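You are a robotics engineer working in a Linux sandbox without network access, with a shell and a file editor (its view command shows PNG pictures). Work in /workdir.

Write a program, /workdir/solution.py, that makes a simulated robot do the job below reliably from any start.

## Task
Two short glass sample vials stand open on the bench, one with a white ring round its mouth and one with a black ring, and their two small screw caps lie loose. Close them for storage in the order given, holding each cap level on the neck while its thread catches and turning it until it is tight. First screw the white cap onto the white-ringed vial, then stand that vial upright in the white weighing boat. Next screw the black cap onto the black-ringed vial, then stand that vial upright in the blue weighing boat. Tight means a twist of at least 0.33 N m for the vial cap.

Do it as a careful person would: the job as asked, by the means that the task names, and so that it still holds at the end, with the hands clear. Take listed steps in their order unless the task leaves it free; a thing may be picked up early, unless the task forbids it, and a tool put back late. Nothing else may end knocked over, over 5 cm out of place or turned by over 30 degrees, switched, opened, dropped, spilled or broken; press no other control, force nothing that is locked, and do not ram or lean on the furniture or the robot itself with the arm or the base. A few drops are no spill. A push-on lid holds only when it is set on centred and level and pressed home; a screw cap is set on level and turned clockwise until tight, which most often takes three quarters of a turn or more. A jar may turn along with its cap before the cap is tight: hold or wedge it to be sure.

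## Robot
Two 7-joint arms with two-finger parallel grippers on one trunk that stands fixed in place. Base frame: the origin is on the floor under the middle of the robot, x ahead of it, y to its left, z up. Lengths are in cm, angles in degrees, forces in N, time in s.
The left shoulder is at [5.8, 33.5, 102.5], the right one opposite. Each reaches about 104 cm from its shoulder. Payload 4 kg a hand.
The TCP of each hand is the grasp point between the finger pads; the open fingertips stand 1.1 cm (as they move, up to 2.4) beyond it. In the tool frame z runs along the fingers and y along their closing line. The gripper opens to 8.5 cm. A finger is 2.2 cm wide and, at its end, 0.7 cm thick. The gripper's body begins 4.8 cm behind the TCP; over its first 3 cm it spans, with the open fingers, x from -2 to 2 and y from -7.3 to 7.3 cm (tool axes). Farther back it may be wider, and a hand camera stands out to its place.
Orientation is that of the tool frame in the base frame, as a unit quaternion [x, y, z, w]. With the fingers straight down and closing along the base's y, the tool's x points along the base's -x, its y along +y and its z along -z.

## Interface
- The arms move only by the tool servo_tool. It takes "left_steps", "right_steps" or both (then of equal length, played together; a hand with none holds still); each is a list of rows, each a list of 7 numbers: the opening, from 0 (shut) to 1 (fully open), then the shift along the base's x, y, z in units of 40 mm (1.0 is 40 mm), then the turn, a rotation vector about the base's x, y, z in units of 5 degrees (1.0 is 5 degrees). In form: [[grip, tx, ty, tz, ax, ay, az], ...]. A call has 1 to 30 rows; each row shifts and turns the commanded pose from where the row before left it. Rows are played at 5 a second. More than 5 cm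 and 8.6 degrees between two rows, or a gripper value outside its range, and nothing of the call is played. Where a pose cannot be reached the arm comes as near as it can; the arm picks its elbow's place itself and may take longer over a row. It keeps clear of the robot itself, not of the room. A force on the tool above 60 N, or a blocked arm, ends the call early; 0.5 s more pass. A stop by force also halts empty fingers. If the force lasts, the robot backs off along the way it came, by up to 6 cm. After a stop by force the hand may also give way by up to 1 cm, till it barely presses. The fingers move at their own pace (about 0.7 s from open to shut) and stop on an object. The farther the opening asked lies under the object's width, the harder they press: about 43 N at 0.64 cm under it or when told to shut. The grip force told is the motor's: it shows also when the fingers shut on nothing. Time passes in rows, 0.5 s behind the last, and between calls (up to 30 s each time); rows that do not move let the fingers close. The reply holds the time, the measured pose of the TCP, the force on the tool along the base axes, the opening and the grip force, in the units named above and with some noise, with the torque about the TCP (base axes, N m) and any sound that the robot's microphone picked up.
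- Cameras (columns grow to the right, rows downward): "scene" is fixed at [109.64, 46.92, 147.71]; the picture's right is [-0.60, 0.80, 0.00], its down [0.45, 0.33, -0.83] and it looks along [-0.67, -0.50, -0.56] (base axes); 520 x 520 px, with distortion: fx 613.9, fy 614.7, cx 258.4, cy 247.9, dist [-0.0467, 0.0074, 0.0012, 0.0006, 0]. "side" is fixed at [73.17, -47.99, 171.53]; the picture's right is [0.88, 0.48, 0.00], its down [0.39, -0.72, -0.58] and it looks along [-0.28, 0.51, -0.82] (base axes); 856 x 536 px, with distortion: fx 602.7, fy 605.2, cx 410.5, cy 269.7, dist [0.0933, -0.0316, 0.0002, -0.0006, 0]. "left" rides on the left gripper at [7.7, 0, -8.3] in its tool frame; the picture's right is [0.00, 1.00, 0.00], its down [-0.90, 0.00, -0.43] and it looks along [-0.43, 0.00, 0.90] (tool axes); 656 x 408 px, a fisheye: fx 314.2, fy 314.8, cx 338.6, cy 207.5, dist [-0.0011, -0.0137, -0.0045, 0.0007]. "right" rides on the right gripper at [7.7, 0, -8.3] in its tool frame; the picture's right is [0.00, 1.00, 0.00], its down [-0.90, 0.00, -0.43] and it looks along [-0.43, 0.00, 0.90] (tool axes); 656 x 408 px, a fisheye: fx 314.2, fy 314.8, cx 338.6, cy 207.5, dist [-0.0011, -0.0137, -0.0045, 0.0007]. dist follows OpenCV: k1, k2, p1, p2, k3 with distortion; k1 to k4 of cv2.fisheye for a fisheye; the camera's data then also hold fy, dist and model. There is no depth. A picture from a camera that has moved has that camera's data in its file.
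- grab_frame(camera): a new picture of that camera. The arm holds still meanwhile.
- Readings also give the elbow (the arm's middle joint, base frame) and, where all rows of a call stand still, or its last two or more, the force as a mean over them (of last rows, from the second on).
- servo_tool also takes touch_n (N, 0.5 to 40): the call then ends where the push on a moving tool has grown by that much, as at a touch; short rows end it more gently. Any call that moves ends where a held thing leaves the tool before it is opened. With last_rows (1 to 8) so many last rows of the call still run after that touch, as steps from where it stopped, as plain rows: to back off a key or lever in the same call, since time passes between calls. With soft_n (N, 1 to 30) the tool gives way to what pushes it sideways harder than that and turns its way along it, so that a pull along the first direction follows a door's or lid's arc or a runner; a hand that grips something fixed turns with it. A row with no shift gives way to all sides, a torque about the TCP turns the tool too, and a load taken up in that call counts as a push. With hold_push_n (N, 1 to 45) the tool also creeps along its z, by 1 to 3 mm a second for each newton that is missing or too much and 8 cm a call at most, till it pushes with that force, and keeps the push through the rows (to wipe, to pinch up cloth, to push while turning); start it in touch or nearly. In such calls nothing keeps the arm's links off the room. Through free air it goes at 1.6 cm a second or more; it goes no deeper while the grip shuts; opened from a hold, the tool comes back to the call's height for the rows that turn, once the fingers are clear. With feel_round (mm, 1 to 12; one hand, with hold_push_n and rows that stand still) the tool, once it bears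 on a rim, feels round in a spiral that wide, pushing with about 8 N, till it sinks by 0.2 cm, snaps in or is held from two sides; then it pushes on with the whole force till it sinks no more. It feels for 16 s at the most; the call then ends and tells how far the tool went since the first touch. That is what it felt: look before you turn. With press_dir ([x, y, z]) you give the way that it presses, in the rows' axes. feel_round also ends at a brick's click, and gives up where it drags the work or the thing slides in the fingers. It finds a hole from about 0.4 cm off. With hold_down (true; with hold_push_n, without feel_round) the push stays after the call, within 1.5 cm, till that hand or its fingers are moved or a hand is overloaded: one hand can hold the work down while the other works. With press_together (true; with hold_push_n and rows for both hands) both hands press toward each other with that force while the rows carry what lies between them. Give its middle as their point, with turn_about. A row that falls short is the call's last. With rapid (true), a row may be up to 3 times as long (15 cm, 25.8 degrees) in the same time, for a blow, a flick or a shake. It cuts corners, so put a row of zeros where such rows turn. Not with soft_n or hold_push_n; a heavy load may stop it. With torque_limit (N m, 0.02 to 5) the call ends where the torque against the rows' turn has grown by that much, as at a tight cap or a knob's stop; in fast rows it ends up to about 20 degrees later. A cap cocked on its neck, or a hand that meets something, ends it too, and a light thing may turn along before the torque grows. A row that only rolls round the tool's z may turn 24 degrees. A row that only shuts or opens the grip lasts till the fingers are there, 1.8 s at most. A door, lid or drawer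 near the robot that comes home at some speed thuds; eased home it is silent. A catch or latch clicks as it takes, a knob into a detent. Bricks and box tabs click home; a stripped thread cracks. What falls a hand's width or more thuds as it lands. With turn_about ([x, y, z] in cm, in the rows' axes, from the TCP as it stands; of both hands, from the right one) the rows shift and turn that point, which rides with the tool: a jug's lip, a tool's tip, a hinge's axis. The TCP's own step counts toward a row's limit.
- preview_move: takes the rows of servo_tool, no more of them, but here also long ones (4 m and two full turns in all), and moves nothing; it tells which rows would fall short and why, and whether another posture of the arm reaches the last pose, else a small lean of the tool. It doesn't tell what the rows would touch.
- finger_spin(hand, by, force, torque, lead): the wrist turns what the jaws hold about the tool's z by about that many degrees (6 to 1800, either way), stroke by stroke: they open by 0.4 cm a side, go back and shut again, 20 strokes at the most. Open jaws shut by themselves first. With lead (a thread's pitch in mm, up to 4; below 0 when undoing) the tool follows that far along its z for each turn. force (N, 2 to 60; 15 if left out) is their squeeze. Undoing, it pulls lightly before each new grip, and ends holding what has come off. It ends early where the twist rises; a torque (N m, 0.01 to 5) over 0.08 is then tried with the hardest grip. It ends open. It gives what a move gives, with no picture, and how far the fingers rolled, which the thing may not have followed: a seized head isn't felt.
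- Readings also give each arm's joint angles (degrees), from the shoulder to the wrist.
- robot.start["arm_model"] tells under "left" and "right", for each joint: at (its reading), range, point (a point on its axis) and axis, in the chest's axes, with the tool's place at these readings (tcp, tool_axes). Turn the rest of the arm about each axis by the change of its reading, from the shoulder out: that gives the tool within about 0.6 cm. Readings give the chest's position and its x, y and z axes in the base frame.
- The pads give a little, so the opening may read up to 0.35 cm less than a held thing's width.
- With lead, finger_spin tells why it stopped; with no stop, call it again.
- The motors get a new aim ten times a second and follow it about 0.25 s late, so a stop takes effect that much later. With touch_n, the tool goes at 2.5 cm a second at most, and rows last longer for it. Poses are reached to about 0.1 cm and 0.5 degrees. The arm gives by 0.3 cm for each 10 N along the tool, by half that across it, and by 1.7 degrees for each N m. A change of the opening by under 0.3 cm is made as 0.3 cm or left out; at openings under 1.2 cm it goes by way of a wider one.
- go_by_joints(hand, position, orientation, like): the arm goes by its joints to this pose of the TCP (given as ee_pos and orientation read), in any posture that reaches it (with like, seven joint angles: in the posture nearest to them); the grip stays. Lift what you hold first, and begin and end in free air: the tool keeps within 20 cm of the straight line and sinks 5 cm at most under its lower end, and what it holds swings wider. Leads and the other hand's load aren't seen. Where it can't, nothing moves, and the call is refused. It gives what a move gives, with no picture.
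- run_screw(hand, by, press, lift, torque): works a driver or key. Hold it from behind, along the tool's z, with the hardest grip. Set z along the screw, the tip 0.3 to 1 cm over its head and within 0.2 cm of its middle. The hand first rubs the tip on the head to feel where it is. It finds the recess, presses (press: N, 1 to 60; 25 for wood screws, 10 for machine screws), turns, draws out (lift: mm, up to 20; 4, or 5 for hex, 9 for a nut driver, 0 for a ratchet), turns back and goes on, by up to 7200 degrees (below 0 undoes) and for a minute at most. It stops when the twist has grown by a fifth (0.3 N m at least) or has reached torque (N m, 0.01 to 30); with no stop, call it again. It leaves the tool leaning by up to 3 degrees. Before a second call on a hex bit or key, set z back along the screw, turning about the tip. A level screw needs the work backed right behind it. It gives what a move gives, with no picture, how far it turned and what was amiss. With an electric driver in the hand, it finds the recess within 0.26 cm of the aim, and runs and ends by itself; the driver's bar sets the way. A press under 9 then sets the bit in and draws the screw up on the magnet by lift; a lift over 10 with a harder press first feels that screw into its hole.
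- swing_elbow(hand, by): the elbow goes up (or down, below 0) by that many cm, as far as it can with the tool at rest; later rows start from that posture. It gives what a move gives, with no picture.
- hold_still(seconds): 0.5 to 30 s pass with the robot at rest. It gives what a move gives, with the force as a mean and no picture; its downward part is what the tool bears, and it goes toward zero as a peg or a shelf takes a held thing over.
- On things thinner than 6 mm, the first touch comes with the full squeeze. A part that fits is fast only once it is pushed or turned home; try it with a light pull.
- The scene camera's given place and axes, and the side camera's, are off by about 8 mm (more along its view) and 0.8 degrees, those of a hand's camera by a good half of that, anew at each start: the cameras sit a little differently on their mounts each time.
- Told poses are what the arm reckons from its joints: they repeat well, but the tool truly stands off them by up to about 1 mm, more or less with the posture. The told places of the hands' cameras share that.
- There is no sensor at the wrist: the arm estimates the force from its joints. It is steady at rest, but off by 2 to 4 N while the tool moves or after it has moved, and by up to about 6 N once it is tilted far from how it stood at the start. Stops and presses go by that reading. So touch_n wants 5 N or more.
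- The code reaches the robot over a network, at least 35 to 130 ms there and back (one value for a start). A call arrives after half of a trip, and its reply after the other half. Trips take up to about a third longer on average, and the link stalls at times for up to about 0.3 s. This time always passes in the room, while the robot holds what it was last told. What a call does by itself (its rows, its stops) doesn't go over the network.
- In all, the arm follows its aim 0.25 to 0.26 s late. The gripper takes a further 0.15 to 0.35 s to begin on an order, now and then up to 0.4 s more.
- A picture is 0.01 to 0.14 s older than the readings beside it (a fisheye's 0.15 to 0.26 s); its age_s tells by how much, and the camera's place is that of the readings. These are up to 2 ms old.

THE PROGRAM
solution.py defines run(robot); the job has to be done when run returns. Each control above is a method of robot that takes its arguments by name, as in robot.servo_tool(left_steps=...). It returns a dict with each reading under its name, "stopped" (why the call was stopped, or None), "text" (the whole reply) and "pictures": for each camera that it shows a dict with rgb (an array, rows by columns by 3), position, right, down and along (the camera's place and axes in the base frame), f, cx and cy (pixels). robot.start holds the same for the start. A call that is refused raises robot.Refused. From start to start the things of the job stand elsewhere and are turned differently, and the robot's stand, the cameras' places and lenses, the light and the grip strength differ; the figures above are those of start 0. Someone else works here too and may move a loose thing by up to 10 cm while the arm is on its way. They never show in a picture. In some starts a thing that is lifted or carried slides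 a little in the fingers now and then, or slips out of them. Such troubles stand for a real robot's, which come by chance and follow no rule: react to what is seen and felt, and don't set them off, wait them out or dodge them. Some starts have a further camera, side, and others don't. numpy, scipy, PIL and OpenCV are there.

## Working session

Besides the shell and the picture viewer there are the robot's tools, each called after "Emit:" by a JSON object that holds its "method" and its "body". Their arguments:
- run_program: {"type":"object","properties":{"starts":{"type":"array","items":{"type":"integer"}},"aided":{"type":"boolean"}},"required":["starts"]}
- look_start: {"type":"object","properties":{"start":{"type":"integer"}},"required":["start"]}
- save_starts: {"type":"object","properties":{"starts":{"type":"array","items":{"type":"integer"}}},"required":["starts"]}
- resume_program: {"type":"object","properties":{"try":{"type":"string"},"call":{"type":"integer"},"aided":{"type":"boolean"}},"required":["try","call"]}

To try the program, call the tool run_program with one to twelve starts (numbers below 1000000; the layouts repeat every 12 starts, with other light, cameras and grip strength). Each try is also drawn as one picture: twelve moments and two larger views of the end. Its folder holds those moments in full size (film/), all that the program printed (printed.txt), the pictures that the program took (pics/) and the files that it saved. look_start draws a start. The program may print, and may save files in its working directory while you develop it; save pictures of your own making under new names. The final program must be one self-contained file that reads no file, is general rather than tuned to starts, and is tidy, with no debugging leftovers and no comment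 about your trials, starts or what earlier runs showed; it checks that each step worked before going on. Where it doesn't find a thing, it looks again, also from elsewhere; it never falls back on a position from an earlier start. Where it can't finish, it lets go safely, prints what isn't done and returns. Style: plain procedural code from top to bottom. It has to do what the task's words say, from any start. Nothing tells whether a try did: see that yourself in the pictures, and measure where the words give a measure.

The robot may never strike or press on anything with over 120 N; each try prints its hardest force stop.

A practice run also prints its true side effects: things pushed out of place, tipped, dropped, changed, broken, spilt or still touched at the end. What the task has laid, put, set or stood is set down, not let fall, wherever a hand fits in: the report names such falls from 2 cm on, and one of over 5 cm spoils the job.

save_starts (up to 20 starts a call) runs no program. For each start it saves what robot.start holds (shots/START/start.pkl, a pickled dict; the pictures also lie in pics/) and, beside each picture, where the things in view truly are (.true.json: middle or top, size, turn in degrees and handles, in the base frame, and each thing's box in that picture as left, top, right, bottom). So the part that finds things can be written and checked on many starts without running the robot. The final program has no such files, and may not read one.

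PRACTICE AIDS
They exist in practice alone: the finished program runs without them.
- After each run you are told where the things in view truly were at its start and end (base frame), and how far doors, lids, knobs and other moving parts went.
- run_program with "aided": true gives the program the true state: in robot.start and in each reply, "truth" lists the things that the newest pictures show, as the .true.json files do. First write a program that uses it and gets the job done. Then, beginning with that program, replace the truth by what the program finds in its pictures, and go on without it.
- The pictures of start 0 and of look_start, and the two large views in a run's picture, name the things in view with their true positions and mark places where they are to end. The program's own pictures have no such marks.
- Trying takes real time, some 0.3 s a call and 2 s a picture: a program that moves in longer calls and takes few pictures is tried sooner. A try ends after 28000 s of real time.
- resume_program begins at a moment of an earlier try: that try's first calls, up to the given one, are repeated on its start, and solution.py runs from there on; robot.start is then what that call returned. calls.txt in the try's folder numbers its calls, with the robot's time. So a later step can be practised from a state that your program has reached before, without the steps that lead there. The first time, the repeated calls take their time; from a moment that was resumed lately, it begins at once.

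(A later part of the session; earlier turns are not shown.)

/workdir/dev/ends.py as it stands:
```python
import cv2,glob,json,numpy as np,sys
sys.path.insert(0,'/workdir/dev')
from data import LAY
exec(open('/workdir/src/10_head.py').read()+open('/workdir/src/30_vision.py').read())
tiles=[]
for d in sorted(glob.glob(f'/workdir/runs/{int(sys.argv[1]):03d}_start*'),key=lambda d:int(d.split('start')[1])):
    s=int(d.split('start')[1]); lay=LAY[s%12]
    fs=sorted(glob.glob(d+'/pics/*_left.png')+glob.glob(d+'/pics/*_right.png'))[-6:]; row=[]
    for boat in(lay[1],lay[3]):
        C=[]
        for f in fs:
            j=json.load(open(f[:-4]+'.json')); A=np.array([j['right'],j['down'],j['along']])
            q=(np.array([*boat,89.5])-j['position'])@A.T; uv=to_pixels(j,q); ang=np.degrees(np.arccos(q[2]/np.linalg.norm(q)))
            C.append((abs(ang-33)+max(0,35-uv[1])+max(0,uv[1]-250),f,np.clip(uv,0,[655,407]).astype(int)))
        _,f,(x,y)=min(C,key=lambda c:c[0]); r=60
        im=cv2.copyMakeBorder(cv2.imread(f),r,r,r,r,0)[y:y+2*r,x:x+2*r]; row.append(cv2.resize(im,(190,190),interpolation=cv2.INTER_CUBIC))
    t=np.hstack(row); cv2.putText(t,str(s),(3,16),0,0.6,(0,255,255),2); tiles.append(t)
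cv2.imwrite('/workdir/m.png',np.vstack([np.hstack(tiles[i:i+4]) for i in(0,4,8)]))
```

View /workdir/e.png

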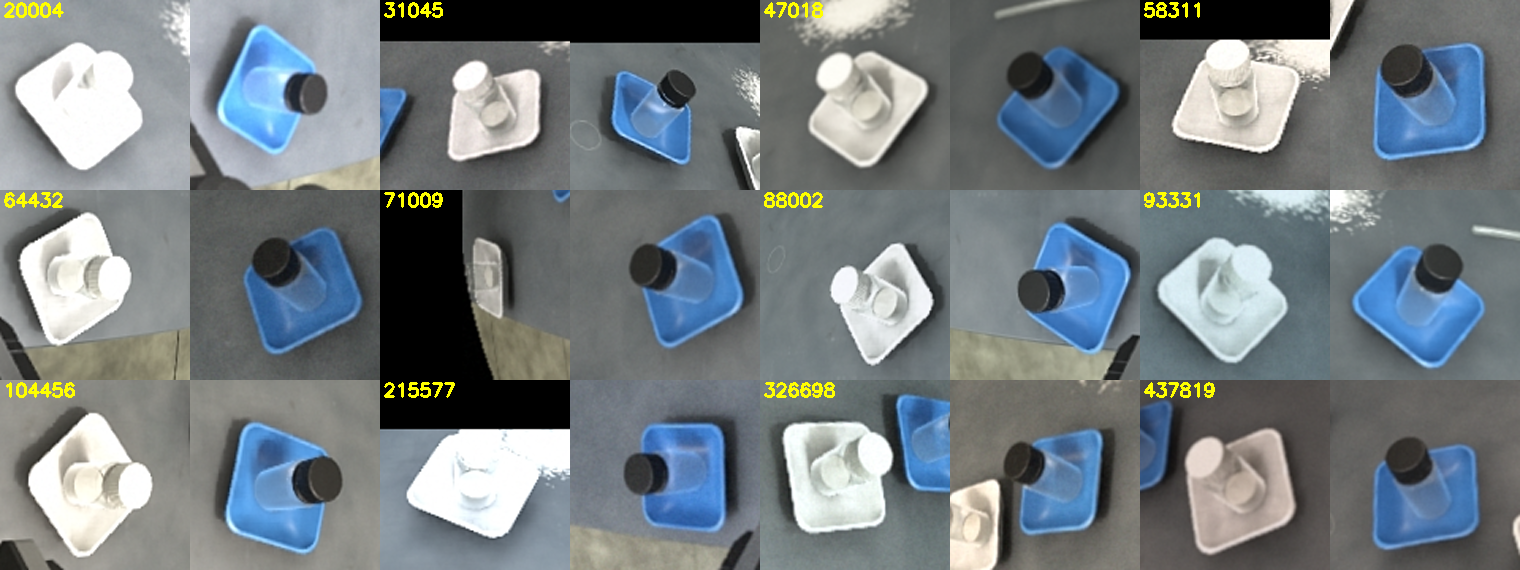

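View /workdir/m.png

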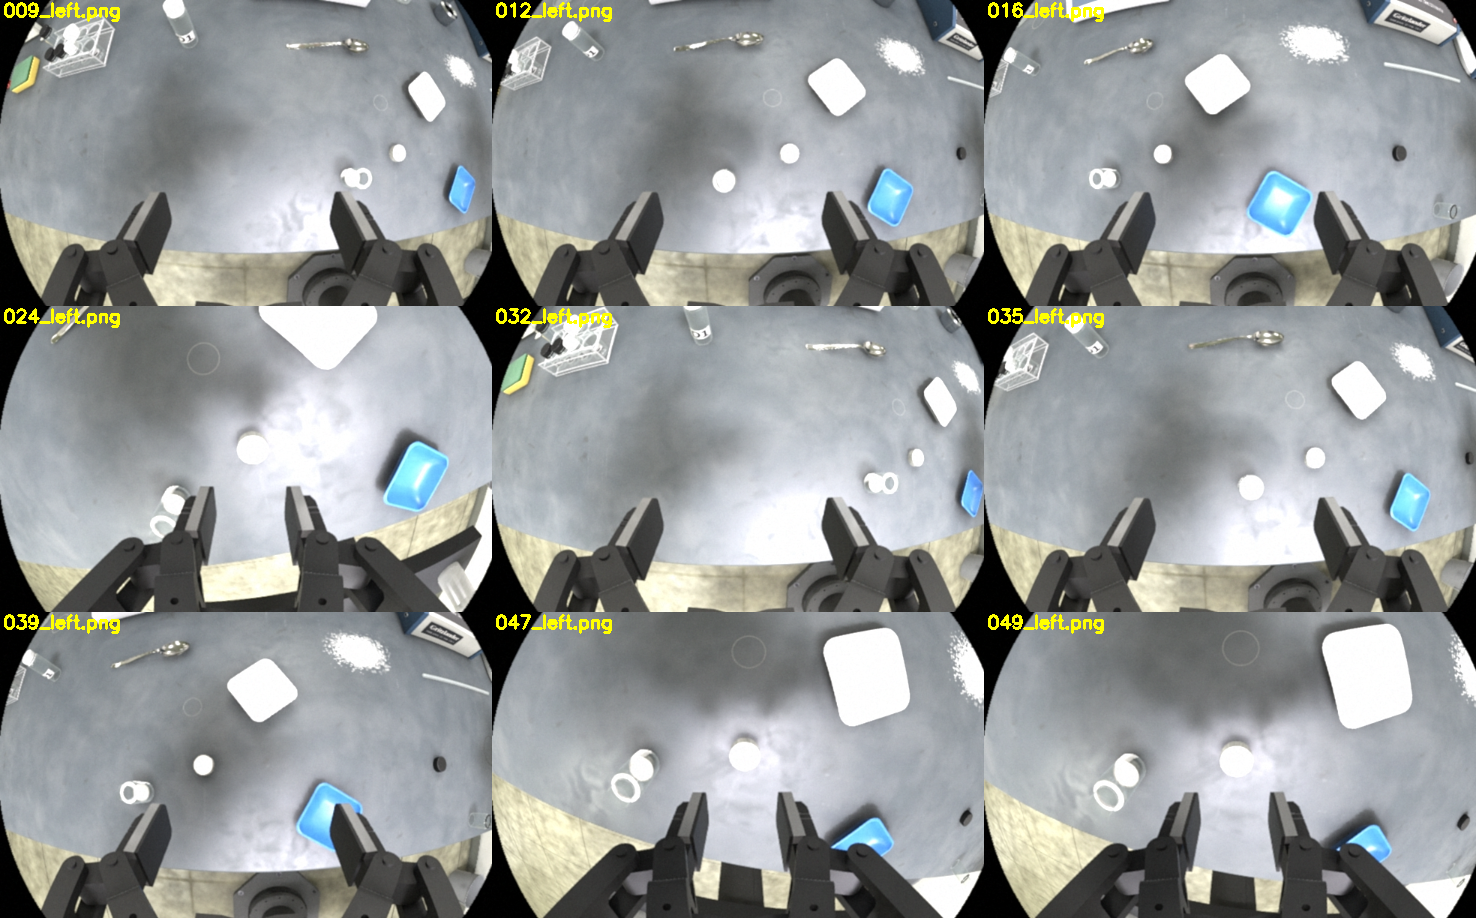

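Emit:
{"method": "run_program", "body": {"starts": [500004,511117,522230,533343,544456,555569,566682,577795,588908,600021,611134,622247]}}

```text
start 500004: the program ran to its end; ended at 485 s after 296 calls; force stops 0; side effects: none; picture: runs/024_start500004/film.png
truly, at the start (base frame, cm): vial middle [63.5, 26.4, 89.0], turned -28.0 degrees; weighing boat middle [76.6, 10.6, 87.0], turned -144.0 degrees; vial middle [56.7, -28.8, 89.0], turned -7.0 degrees; weighing boat middle [60.3, 2.4, 87.0], turned -30.0 degrees
truly, at the end (base frame, cm): vial middle [76.7, 10.6, 89.4], turned -40.0 degrees; weighing boat middle [76.6, 10.6, 87.0], turned -144.0 degrees; vial middle [60.6, 2.5, 89.4], turned 20.0 degrees; weighing boat middle [60.3, 2.4, 87.0], turned -30.0 degrees; vial cap middle [85.0, 50.0, 95.3], turned -90.0 degrees; tall vial middle [85.0, 50.0, 90.8], turned -90.0 degrees; stirring rod middle [83.0, -30.0, 86.3], turned -88.0 degrees; teaspoon middle [84.0, 28.0, 86.7], turned -86.0 degrees; vial cap middle [60.6, 2.5, 92.1], turned -7.0 degrees; vial cap middle [76.7, 10.6, 92.1], turned 78.0 degrees
truly, parts that move: balance tare button slides from 0 (shut) to 2 (open) mm: -0 at the start, -0 to -0 on the way, -0 at the end; pellet press power button slides from 0 (shut) to 2 (open) mm: -0 at the start, -0 to -0 on the way, -0 at the end; pellet press release button slides from 0 (shut) to 2 (open) mm: -0 at the start, -0 to -0 on the way, -0 at the end; pellet press start button slides from 0 (shut) to 2 (open) mm: -0 at the start, -0 to -0 on the way, -0 at the end; pellet press guard door turns from 0 (shut) to 115 (open) degrees: 0 at the start, 0 to 0 on the way, 0 at the end; mixer cup slides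 from 0 (shut) to 3 (open) mm: -0 at the start, -0 to -0 on the way, -0 at the end; balance right door slides from 0 (shut) to 150 (open) mm: 0 at the start, 0 to 0 on the way, 0 at the end; top bench unit drawer slides from 0 (shut) to 475 (open) mm: 0 at the start, 0 to 0 on the way, 0 at the end
Both vials are closed tight and stand in their boats.

start 511117: the program ran to its end; ended at 646 s after 395 calls; force stops 0; side effects: none; picture: runs/024_start511117/film.png
truly, at the start (base frame, cm): vial middle [64.8, 25.2, 89.0], turned -164.0 degrees; weighing boat middle [85.1, 6.7, 87.0], turned 97.0 degrees; vial middle [73.0, 18.7, 89.0], turned 123.0 degrees; weighing boat middle [86.8, 19.4, 87.0], turned 163.0 degrees; vial cap middle [77.0, -13.0, 86.6], turned -90.0 degrees
truly, at the end (base frame, cm): vial middle [85.2, 6.7, 89.4], turned 168.0 degrees; weighing boat middle [85.1, 6.7, 87.0], turned 97.0 degrees; vial middle [87.0, 19.3, 89.4], turned 112.0 degrees; weighing boat middle [86.8, 19.4, 87.0], turned 163.0 degrees
truly, parts that move: pellet press power button slides from 0 (shut) to 2 (open) mm: -0 at the start, -0 to -0 on the way, -0 at the end; mixer cup slides from 0 (shut) to 3 (open) mm: -0 at the start, -0 to -0 on the way, -0 at the end; balance tare button slides from 0 (shut) to 2 (open) mm: -0 at the start, -0 to -0 on the way, -0 at the end; pellet press release button slides from 0 (shut) to 2 (open) mm: -0 at the start, -0 to -0 on the way, -0 at the end; balance right door slides from 0 (shut) to 150 (open) mm: 0 at the start, 0 to 0 on the way, 0 at the end; pellet press start button slides from 0 (shut) to 2 (open) mm: -0 at the start, -0 to -0 on the way, -0 at the end
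Both vials are closed tight and stand in their boats.

start 522230: the program ran to its end; ended at 708 s after 428 calls; force stops 0; side effects: none; picture: runs/024_start522230/film.png
truly, at the start (base frame, cm): vial middle [79.4, 0.1, 89.0], turned 163.0 degrees; weighing boat middle [79.3, -9.0, 87.0], turned -33.0 degrees; vial middle [68.5, 2.0, 89.0], turned 127.0 degrees; weighing boat middle [77.9, -25.6, 87.0], turned 142.0 degrees; vial cap middle [72.0, 18.0, 86.6], turned -90.0 degrees
truly, at the end (base frame, cm): vial middle [79.3, -9.1, 89.4], turned 151.0 degrees; weighing boat middle [79.3, -9.0, 87.0], turned -33.0 degrees; vial middle [78.2, -25.6, 89.4], turned 80.0 degrees; weighing boat middle [77.9, -25.6, 87.0], turned 142.0 degrees; vial cap middle [78.2, -25.6, 92.1], turned -57.0 degrees; vial cap middle [90.0, 50.0, 95.3], turned -90.0 degrees
truly, parts that move: balance tare button slides from 0 (shut) to 2 (open) mm: -0 at the start, -0 to -0 on the way, -0 at the end; pellet press power button slides from 0 (shut) to 2 (open) mm: -0 at the start, -0 to -0 on the way, -0 at the end; pellet press release button slides from 0 (shut) to 2 (open) mm: -0 at the start, -0 to -0 on the way, -0 at the end; pellet press start button slides from 0 (shut) to 2 (open) mm: -0 at the start, -0 to -0 on the way, -0 at the end; pellet press guard door turns from 0 (shut) to 115 (open) degrees: 0 at the start, 0 to 0 on the way, 0 at the end; mixer cup slides from 0 (shut) to 3 (open) mm: -0 at the start, -0 to -0 on the way, -0 at the end; balance right door slides from 0 (shut) to 150 (open) mm: 0 at the start, 0 to 0 on the way, 0 at the end
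Both vials are closed tight and stand in their boats.

start 533343: the program ran to its end; ended at 652 s after 395 calls; force stops 0; side effects: none; picture: runs/024_start533343/film.png
truly, at the start (base frame, cm): vial middle [73.5, -0.5, 89.0], turned 101.0 degrees; weighing boat middle [83.7, -4.4, 87.0], turned 164.0 degrees; vial middle [63.3, -21.7, 89.0], turned -59.0 degrees; weighing boat middle [76.0, -14.6, 87.0], turned -176.0 degrees; vial cap middle [72.0, -23.0, 86.6], turned -90.0 degrees
truly, at the end (base frame, cm): vial middle [83.8, -4.4, 89.4], turned 92.0 degrees; weighing boat middle [83.7, -4.5, 87.0], turned 165.0 degrees; vial middle [76.1, -14.7, 89.4], turned -58.0 degrees; weighing boat middle [76.0, -14.6, 87.0], turned -175.0 degrees; vial cap middle [76.1, -14.7, 92.1], turned -22.0 degrees; vial cap middle [90.0, 45.0, 95.3], turned -90.0 degrees; tall vial middle [90.0, 45.0, 90.8], turned -90.0 degrees
truly, parts that move: pellet press power button slides from 0 (shut) to 2 (open) mm: -0 at the start, -0 to -0 on the way, -0 at the end; balance tare button slides from 0 (shut) to 2 (open) mm: -0 at the start, -0 to -0 on the way, -0 at the end; pellet press release button slides from 0 (shut) to 2 (open) mm: -0 at the start, -0 to -0 on the way, -0 at the end; mixer cup slides from 0 (shut) to 3 (open) mm: -0 at the start, -0 to -0 on the way, -0 at the end; pellet press start button slides from 0 (shut) to 2 (open) mm: -0 at the start, -0 to -0 on the way, -0 at the end; pellet press guard door turns from 0 (shut) to 115 (open) degrees: 0 at the start, 0 to 0 on the way, 0 at the end; balance right door slides from 0 (shut) to 150 (open) mm: 0 at the start, 0 to 0 on the way, 0 at the end
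Both vials are closed tight and stand in their boats.

start 544456: the program ran to its end; ended at 664 s after 394 calls; force stops 0; side effects: none; picture: runs/024_start544456/film.png
truly, at the start (base frame, cm): vial middle [83.8, -2.0, 89.0], turned -50.0 degrees; weighing boat middle [62.8, 21.5, 87.0], turned 25.0 degrees; vial middle [61.0, 10.7, 89.0], turned 64.0 degrees; weighing boat middle [74.8, 3.9, 87.0], turned -66.0 degrees; vial cap middle [72.0, -18.0, 86.6], turned -90.0 degrees
truly, at the end (base frame, cm): vial middle [62.8, 21.6, 89.4], turned -26.0 degrees; weighing boat middle [62.8, 21.5, 87.0], turned 25.0 degrees; vial middle [75.0, 3.7, 89.4], turned 52.0 degrees; weighing boat middle [74.8, 3.9, 87.0], turned -66.0 degrees; vial cap middle [62.8, 21.6, 92.1], turned -74.0 degrees; vial cap middle [90.0, 50.0, 95.3], turned -90.0 degrees
truly, parts that move: balance tare button slides from 0 (shut) to 2 (open) mm: -0 at the start, -0 to -0 on the way, -0 at the end; pellet press power button slides from 0 (shut) to 2 (open) mm: -0 at the start, -0 to -0 on the way, -0 at the end; pellet press release button slides from 0 (shut) to 2 (open) mm: -0 at the start, -0 to -0 on the way, -0 at the end; pellet press start button slides from 0 (shut) to 2 (open) mm: -0 at the start, -0 to -0 on the way, -0 at the end; pellet press guard door turns from 0 (shut) to 115 (open) degrees: 0 at the start, 0 to 0 on the way, 0 at the end; mixer cup slides from 0 (shut) to 3 (open) mm: -0 at the start, -0 to -0 on the way, -0 at the end
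Both vials are closed tight and stand in their boats.

start 555569: the program ran to its end; ended at 579 s after 337 calls; force stops 0; side effects: none; picture: runs/024_start555569/film.png
truly, at the start (base frame, cm): vial middle [63.9, 8.0, 89.0], turned 126.0 degrees; weighing boat middle [57.0, 9.7, 87.0], turned -94.0 degrees; vial middle [56.0, -2.4, 89.0], turned 121.0 degrees; weighing boat middle [69.0, -6.0, 87.0], turned 116.0 degrees; vial cap middle [67.0, 18.0, 86.6], turned -90.0 degrees; vial cap middle [67.0, -18.0, 86.6], turned -90.0 degrees
truly, at the end (base frame, cm): vial middle [57.0, 9.7, 89.4], turned 123.0 degrees; weighing boat middle [57.0, 9.7, 87.0], turned -94.0 degrees; vial middle [69.1, -5.9, 89.4], turned 89.0 degrees; weighing boat middle [69.0, -6.0, 87.0], turned 116.0 degrees; vial cap middle [57.0, 9.7, 92.1], turned 87.0 degrees; vial cap middle [85.0, 50.0, 95.3], turned -90.0 degrees; tall vial middle [85.0, 50.0, 90.8], turned -90.0 degrees; stirring rod middle [83.0, -30.0, 86.3], turned -88.0 degrees; vial cap middle [69.1, -5.9, 92.1], turned -20.0 degrees; teaspoon middle [84.0, 28.0, 86.7], turned -86.0 degrees
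truly, parts that move: balance tare button slides from 0 (shut) to 2 (open) mm: -0 at the start, -0 to -0 on the way, -0 at the end; pellet press power button slides from 0 (shut) to 2 (open) mm: -0 at the start, -0 to -0 on the way, -0 at the end; pellet press release button slides from 0 (shut) to 2 (open) mm: -0 at the start, -0 to -0 on the way, -0 at the end; pellet press start button slides from 0 (shut) to 2 (open) mm: -0 at the start, -0 to -0 on the way, -0 at the end; pellet press guard door turns from 0 (shut) to 115 (open) degrees: 0 at the start, 0 to 0 on the way, 0 at the end; mixer cup slides from 0 (shut) to 3 (open) mm: -0 at the start, -0 to -0 on the way, -0 at the end; balance right door slides from 0 (shut) to 150 (open) mm: 0 at the start, 0 to 0 on the way, 0 at the end
Both vials are closed tight and stand in their boats.

start 566682: the program ran to its end; ended at 675 s after 385 calls; force stops 0; side effects: none; picture: runs/024_start566682/film.png
truly, at the start (base frame, cm): vial middle [76.8, 9.5, 89.0], turned -50.0 degrees; weighing boat middle [74.0, -1.6, 87.0], turned 129.0 degrees; vial middle [59.7, -14.9, 89.0], turned -53.0 degrees; weighing boat middle [62.4, -6.7, 87.0], turned -115.0 degrees; vial cap middle [72.0, 13.0, 86.6], turned -90.0 degrees; vial cap middle [72.0, -23.0, 86.6], turned -90.0 degrees
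truly, at the end (base frame, cm): vial middle [74.0, -1.7, 89.4], turned -74.0 degrees; weighing boat middle [74.1, -1.6, 87.0], turned 129.0 degrees; vial middle [62.4, -6.7, 89.4], turned -50.0 degrees; weighing boat middle [62.4, -6.7, 87.0], turned -115.0 degrees; vial cap middle [62.4, -6.7, 92.1], turned 12.0 degrees; vial cap middle [90.0, 45.0, 95.3], turned -90.0 degrees; tall vial middle [90.0, 45.0, 90.8], turned -90.0 degrees
truly, parts that move: pellet press power button slides from 0 (shut) to 2 (open) mm: -0 at the start, -0 to -0 on the way, -0 at the end; balance tare button slides from 0 (shut) to 2 (open) mm: -0 at the start, -0 to -0 on the way, -0 at the end; pellet press release button slides from 0 (shut) to 2 (open) mm: -0 at the start, -0 to -0 on the way, -0 at the end; mixer cup slides from 0 (shut) to 3 (open) mm: -0 at the start, -0 to -0 on the way, -0 at the end; pellet press start button slides from 0 (shut) to 2 (open) mm: -0 at the start, -0 to -0 on the way, -0 at the end; pellet press guard door turns from 0 (shut) to 115 (open) degrees: 0 at the start, 0 to 0 on the way, 0 at the end; balance right door slides from 0 (shut) to 150 (open) mm: 0 at the start, 0 to 0 on the way, 0 at the end
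Both vials are closed tight and stand in their boats.

start 577795: the program ran to its end; ended at 654 s after 403 calls; force stops 0; side effects: none; picture: runs/024_start577795/film.png
truly, at the start (base frame, cm): vial middle [80.5, 17.1, 89.0], turned 14.0 degrees; weighing boat middle [77.7, -3.0, 87.0], turned -137.0 degrees; vial middle [65.1, -7.3, 89.0], turned 165.0 degrees; weighing boat middle [79.7, -17.2, 87.0], turned -130.0 degrees; vial cap middle [72.0, 13.0, 86.6], turned -90.0 degrees
truly, at the end (base frame, cm): vial middle [77.9, -3.1, 89.4], turned -2.0 degrees; weighing boat middle [77.7, -3.0, 87.0], turned -137.0 degrees; vial middle [80.0, -17.2, 89.4], turned 147.0 degrees; weighing boat middle [79.7, -17.2, 87.0], turned -130.0 degrees; vial cap middle [90.0, 45.0, 95.3], turned -90.0 degrees; vial cap middle [80.0, -17.2, 92.1], turned -30.0 degrees; tall vial middle [90.0, 45.0, 90.8], turned -90.0 degrees
truly, parts that move: pellet press power button slides from 0 (shut) to 2 (open) mm: -0 at the start, -0 to -0 on the way, -0 at the end; balance tare button slides from 0 (shut) to 2 (open) mm: -0 at the start, -0 to -0 on the way, -0 at the end; pellet press release button slides from 0 (shut) to 2 (open) mm: -0 at the start, -0 to -0 on the way, -0 at the end; mixer cup slides from 0 (shut) to 3 (open) mm: -0 at the start, -0 to -0 on the way, -0 at the end; pellet press start button slides from 0 (shut) to 2 (open) mm: -0 at the start, -0 to -0 on the way, -0 at the end; pellet press guard door turns from 0 (shut) to 115 (open) degrees: 0 at the start, 0 to 0 on the way, 0 at the end; balance right door slides from 0 (shut) to 150 (open) mm: 0 at the start, 0 to 0 on the way, 0 at the end; balance left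 door slides from 0 (shut) to 150 (open) mm: 0 at the start, 0 to 0 on the way, 0 at the end
Both vials are closed tight and stand in their boats.

start 588908: the program ran to its end; ended at 513 s after 295 calls; force stops 0; side effects: none; picture: runs/024_start588908/film.png
truly, at the start (base frame, cm): vial middle [69.5, 22.2, 89.0], turned 3.0 degrees; weighing boat middle [63.7, 6.8, 87.0], turned 128.0 degrees; vial middle [67.9, -28.4, 89.0], turned 150.0 degrees; weighing boat middle [67.9, -8.2, 87.0], turned 74.0 degrees; vial cap middle [67.0, -18.0, 86.6], turned -90.0 degrees
truly, at the end (base frame, cm): vial middle [63.9, 6.9, 89.4], turned -10.0 degrees; weighing boat middle [63.7, 6.8, 87.0], turned 128.0 degrees; vial middle [68.0, -8.2, 89.4], turned 166.0 degrees; weighing boat middle [67.9, -8.2, 87.0], turned 74.0 degrees; vial cap middle [85.0, 50.0, 95.3], turned -90.0 degrees; tall vial middle [85.0, 50.0, 90.8], turned -90.0 degrees; vial cap middle [63.9, 6.9, 92.1], turned -3.0 degrees; vial cap middle [68.0, -8.2, 92.1], turned -13.0 degrees; stirring rod middle [83.0, -30.0, 86.3], turned -88.0 degrees; teaspoon middle [84.0, 28.0, 86.7], turned -86.0 degrees
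truly, parts that move: balance tare button slides from 0 (shut) to 2 (open) mm: -0 at the start, -0 to -0 on the way, -0 at the end; pellet press power button slides from 0 (shut) to 2 (open) mm: -0 at the start, -0 to -0 on the way, -0 at the end; pellet press release button slides from 0 (shut) to 2 (open) mm: -0 at the start, -0 to -0 on the way, -0 at the end; pellet press start button slides from 0 (shut) to 2 (open) mm: -0 at the start, -0 to -0 on the way, -0 at the end; pellet press guard door turns from 0 (shut) to 115 (open) degrees: 0 at the start, 0 to 0 on the way, 0 at the end; mixer cup slides from 0 (shut) to 3 (open) mm: -0 at the start, -0 to -0 on the way, -0 at the end; balance right door slides from 0 (shut) to 150 (open) mm: 0 at the start, 0 to 0 on the way, 0 at the end; pellet press ram slides from 0 (shut) to 10 (open) mm: -0 at the start, -0 to -0 on the way, -0 at the end
Both vials are closed tight and stand in their boats.

start 600021: the program ran to its end; ended at 643 s after 389 calls; force stops 0; side effects: none; picture: runs/024_start600021/film.png
truly, at the start (base frame, cm): vial middle [74.1, 2.1, 89.0], turned -60.0 degrees; weighing boat middle [84.6, 5.8, 87.0], turned 154.0 degrees; vial middle [79.3, -15.4, 89.0], turned -122.0 degrees; weighing boat middle [62.9, -5.1, 87.0], turned -179.0 degrees
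truly, at the end (base frame, cm): vial middle [84.4, 5.9, 89.4], turned -69.0 degrees; weighing boat middle [84.6, 5.8, 87.0], turned 154.0 degrees; vial middle [63.2, -5.0, 89.4], turned -126.0 degrees; weighing boat middle [62.9, -5.1, 87.0], turned -179.0 degrees; vial cap middle [63.2, -5.0, 92.1], turned -28.0 degrees; vial cap middle [90.0, 55.0, 95.3], turned -90.0 degrees
truly, parts that move: balance tare button slides from 0 (shut) to 2 (open) mm: -0 at the start, -0 to -0 on the way, -0 at the end; pellet press power button slides from 0 (shut) to 2 (open) mm: -0 at the start, -0 to -0 on the way, -0 at the end; pellet press release button slides from 0 (shut) to 2 (open) mm: -0 at the start, -0 to -0 on the way, -0 at the end; pellet press start button slides from 0 (shut) to 2 (open) mm: -0 at the start, -0 to -0 on the way, -0 at the end; mixer cup slides from 0 (shut) to 3 (open) mm: -0 at the start, -0 to -0 on the way, -0 at the end; pellet press guard door turns from 0 (shut) to 115 (open) degrees: 0 at the start, 0 to 0 on the way, 0 at the end; balance right door slides from 0 (shut) to 150 (open) mm: 0 at the start, 0 to 0 on the way, 0 at the end; pellet press ram slides from 0 (shut) to 10 (open) mm: -0 at the start, -0 to -0 on the way, -0 at the end
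Both vials are closed tight and stand in their boats.

start 611134: the program ran to its end; ended at 522 s after 310 calls; force stops 0; side effects: none; picture: runs/024_start611134/film.png
truly, at the start (base frame, cm): vial middle [55.7, 28.0, 89.0], turned 134.0 degrees; weighing boat middle [70.6, 7.6, 87.0], turned 96.0 degrees; vial middle [65.9, -23.8, 89.0], turned -84.0 degrees; weighing boat middle [73.5, -1.8, 87.0], turned -179.0 degrees; vial cap middle [67.0, -18.0, 86.6], turned -90.0 degrees
truly, at the end (base frame, cm): vial middle [70.8, 7.4, 89.4], turned 108.0 degrees; weighing boat middle [70.6, 7.6, 87.0], turned 96.0 degrees; vial middle [73.7, -1.7, 89.4], turned -79.0 degrees; weighing boat middle [73.5, -1.8, 87.0], turned -179.0 degrees; vial cap middle [85.0, 50.0, 95.3], turned -90.0 degrees; tall vial middle [85.0, 50.0, 90.8], turned -90.0 degrees; stirring rod middle [83.0, -30.0, 86.3], turned -88.0 degrees; vial cap middle [70.8, 7.4, 92.1], turned 69.0 degrees; teaspoon middle [84.0, 28.0, 86.7], turned -86.0 degrees
truly, parts that move: balance tare button slides from 0 (shut) to 2 (open) mm: -0 at the start, -0 to -0 on the way, -0 at the end; pellet press power button slides from 0 (shut) to 2 (open) mm: -0 at the start, -0 to -0 on the way, -0 at the end; pellet press release button slides from 0 (shut) to 2 (open) mm: -0 at the start, -0 to -0 on the way, -0 at the end; pellet press start button slides from 0 (shut) to 2 (open) mm: -0 at the start, -0 to -0 on the way, -0 at the end; pellet press guard door turns from 0 (shut) to 115 (open) degrees: 0 at the start, 0 to 0 on the way, 0 at the end; mixer cup slides from 0 (shut) to 3 (open) mm: -0 at the start, -0 to -0 on the way, -0 at the end; balance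 right door slides from 0 (shut) to 150 (open) mm: 0 at the start, 0 to 0 on the way, 0 at the end; pellet press ram slides from 0 (shut) to 10 (open) mm: -0 at the start, -0 to -0 on the way, -0 at the end
Both vials are closed tight and stand in their boats.

start 622247: the program ran to its end; ended at 599 s after 361 calls; force stops 0; side effects: none; picture: runs/024_start622247/film.png
truly, at the start (base frame, cm): vial middle [65.5, 37.3, 89.0], turned -88.0 degrees; weighing boat middle [76.4, 6.4, 87.0], turned -163.0 degrees; vial middle [63.5, -18.0, 89.0], turned 100.0 degrees; weighing boat middle [80.7, 16.4, 87.0], turned 96.0 degrees
truly, at the end (base frame, cm): vial middle [76.5, 6.3, 89.4], turned -113.0 degrees; weighing boat middle [76.4, 6.4, 87.0], turned -163.0 degrees; vial middle [81.1, 16.5, 89.4], turned 122.0 degrees; weighing boat middle [80.7, 16.3, 87.0], turned 96.0 degrees; vial cap middle [81.1, 16.5, 92.1], turned -5.0 degrees; vial cap middle [90.0, 55.0, 95.3], turned -90.0 degrees
truly, parts that move: balance tare button slides from 0 (shut) to 2 (open) mm: -0 at the start, -0 to -0 on the way, -0 at the end; pellet press power button slides from 0 (shut) to 2 (open) mm: -0 at the start, -0 to -0 on the way, -0 at the end; pellet press release button slides from 0 (shut) to 2 (open) mm: -0 at the start, -0 to -0 on the way, -0 at the end; pellet press start button slides from 0 (shut) to 2 (open) mm: -0 at the start, -0 to -0 on the way, -0 at the end; mixer cup slides from 0 (shut) to 3 (open) mm: -0 at the start, -0 to -0 on the way, -0 at the end; pellet press guard door turns from 0 (shut) to 115 (open) degrees: 0 at the start, 0 to 0 on the way, 0 at the end; pellet press ram slides from 0 (shut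) to 10 (open) mm: -0 at the start, -0 to -0 on the way, -0 at the end; top bench unit drawer slides from 0 (shut) to 475 (open) mm: 0 at the start, 0 to 0 on the way, 0 at the end
Both vials are closed tight and stand in their boats.
```

```bash
cd /workdir && python dev/ends.py 24; cmp solution.py runs/024_start622247/solution.py && cmp solution.py sol_022.bak && echo same; grep -nE "open\(|pickle|truth|trace|imwrite|debug" solution.py; grep -h Setback runs/02[234]_*/printed.txt | sort | uniq -c
```

```text
same
      1 Setback: the white cap is not where it was seen.
```

View /workdir/m.png

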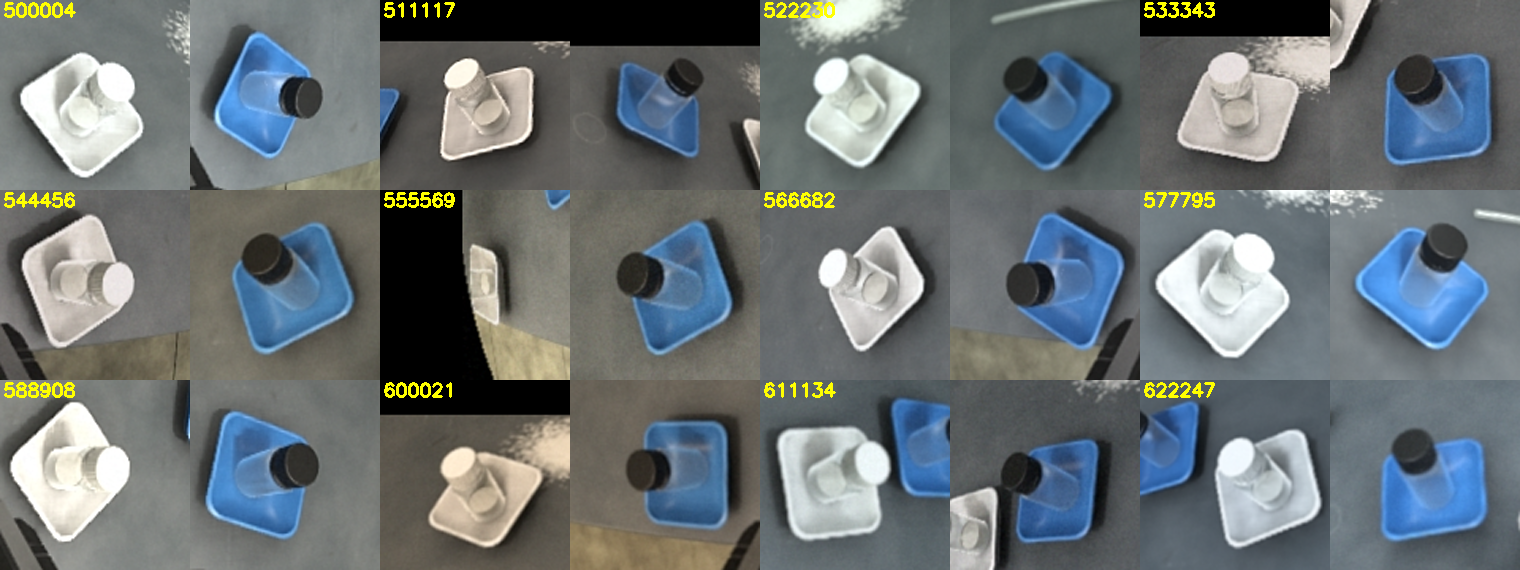

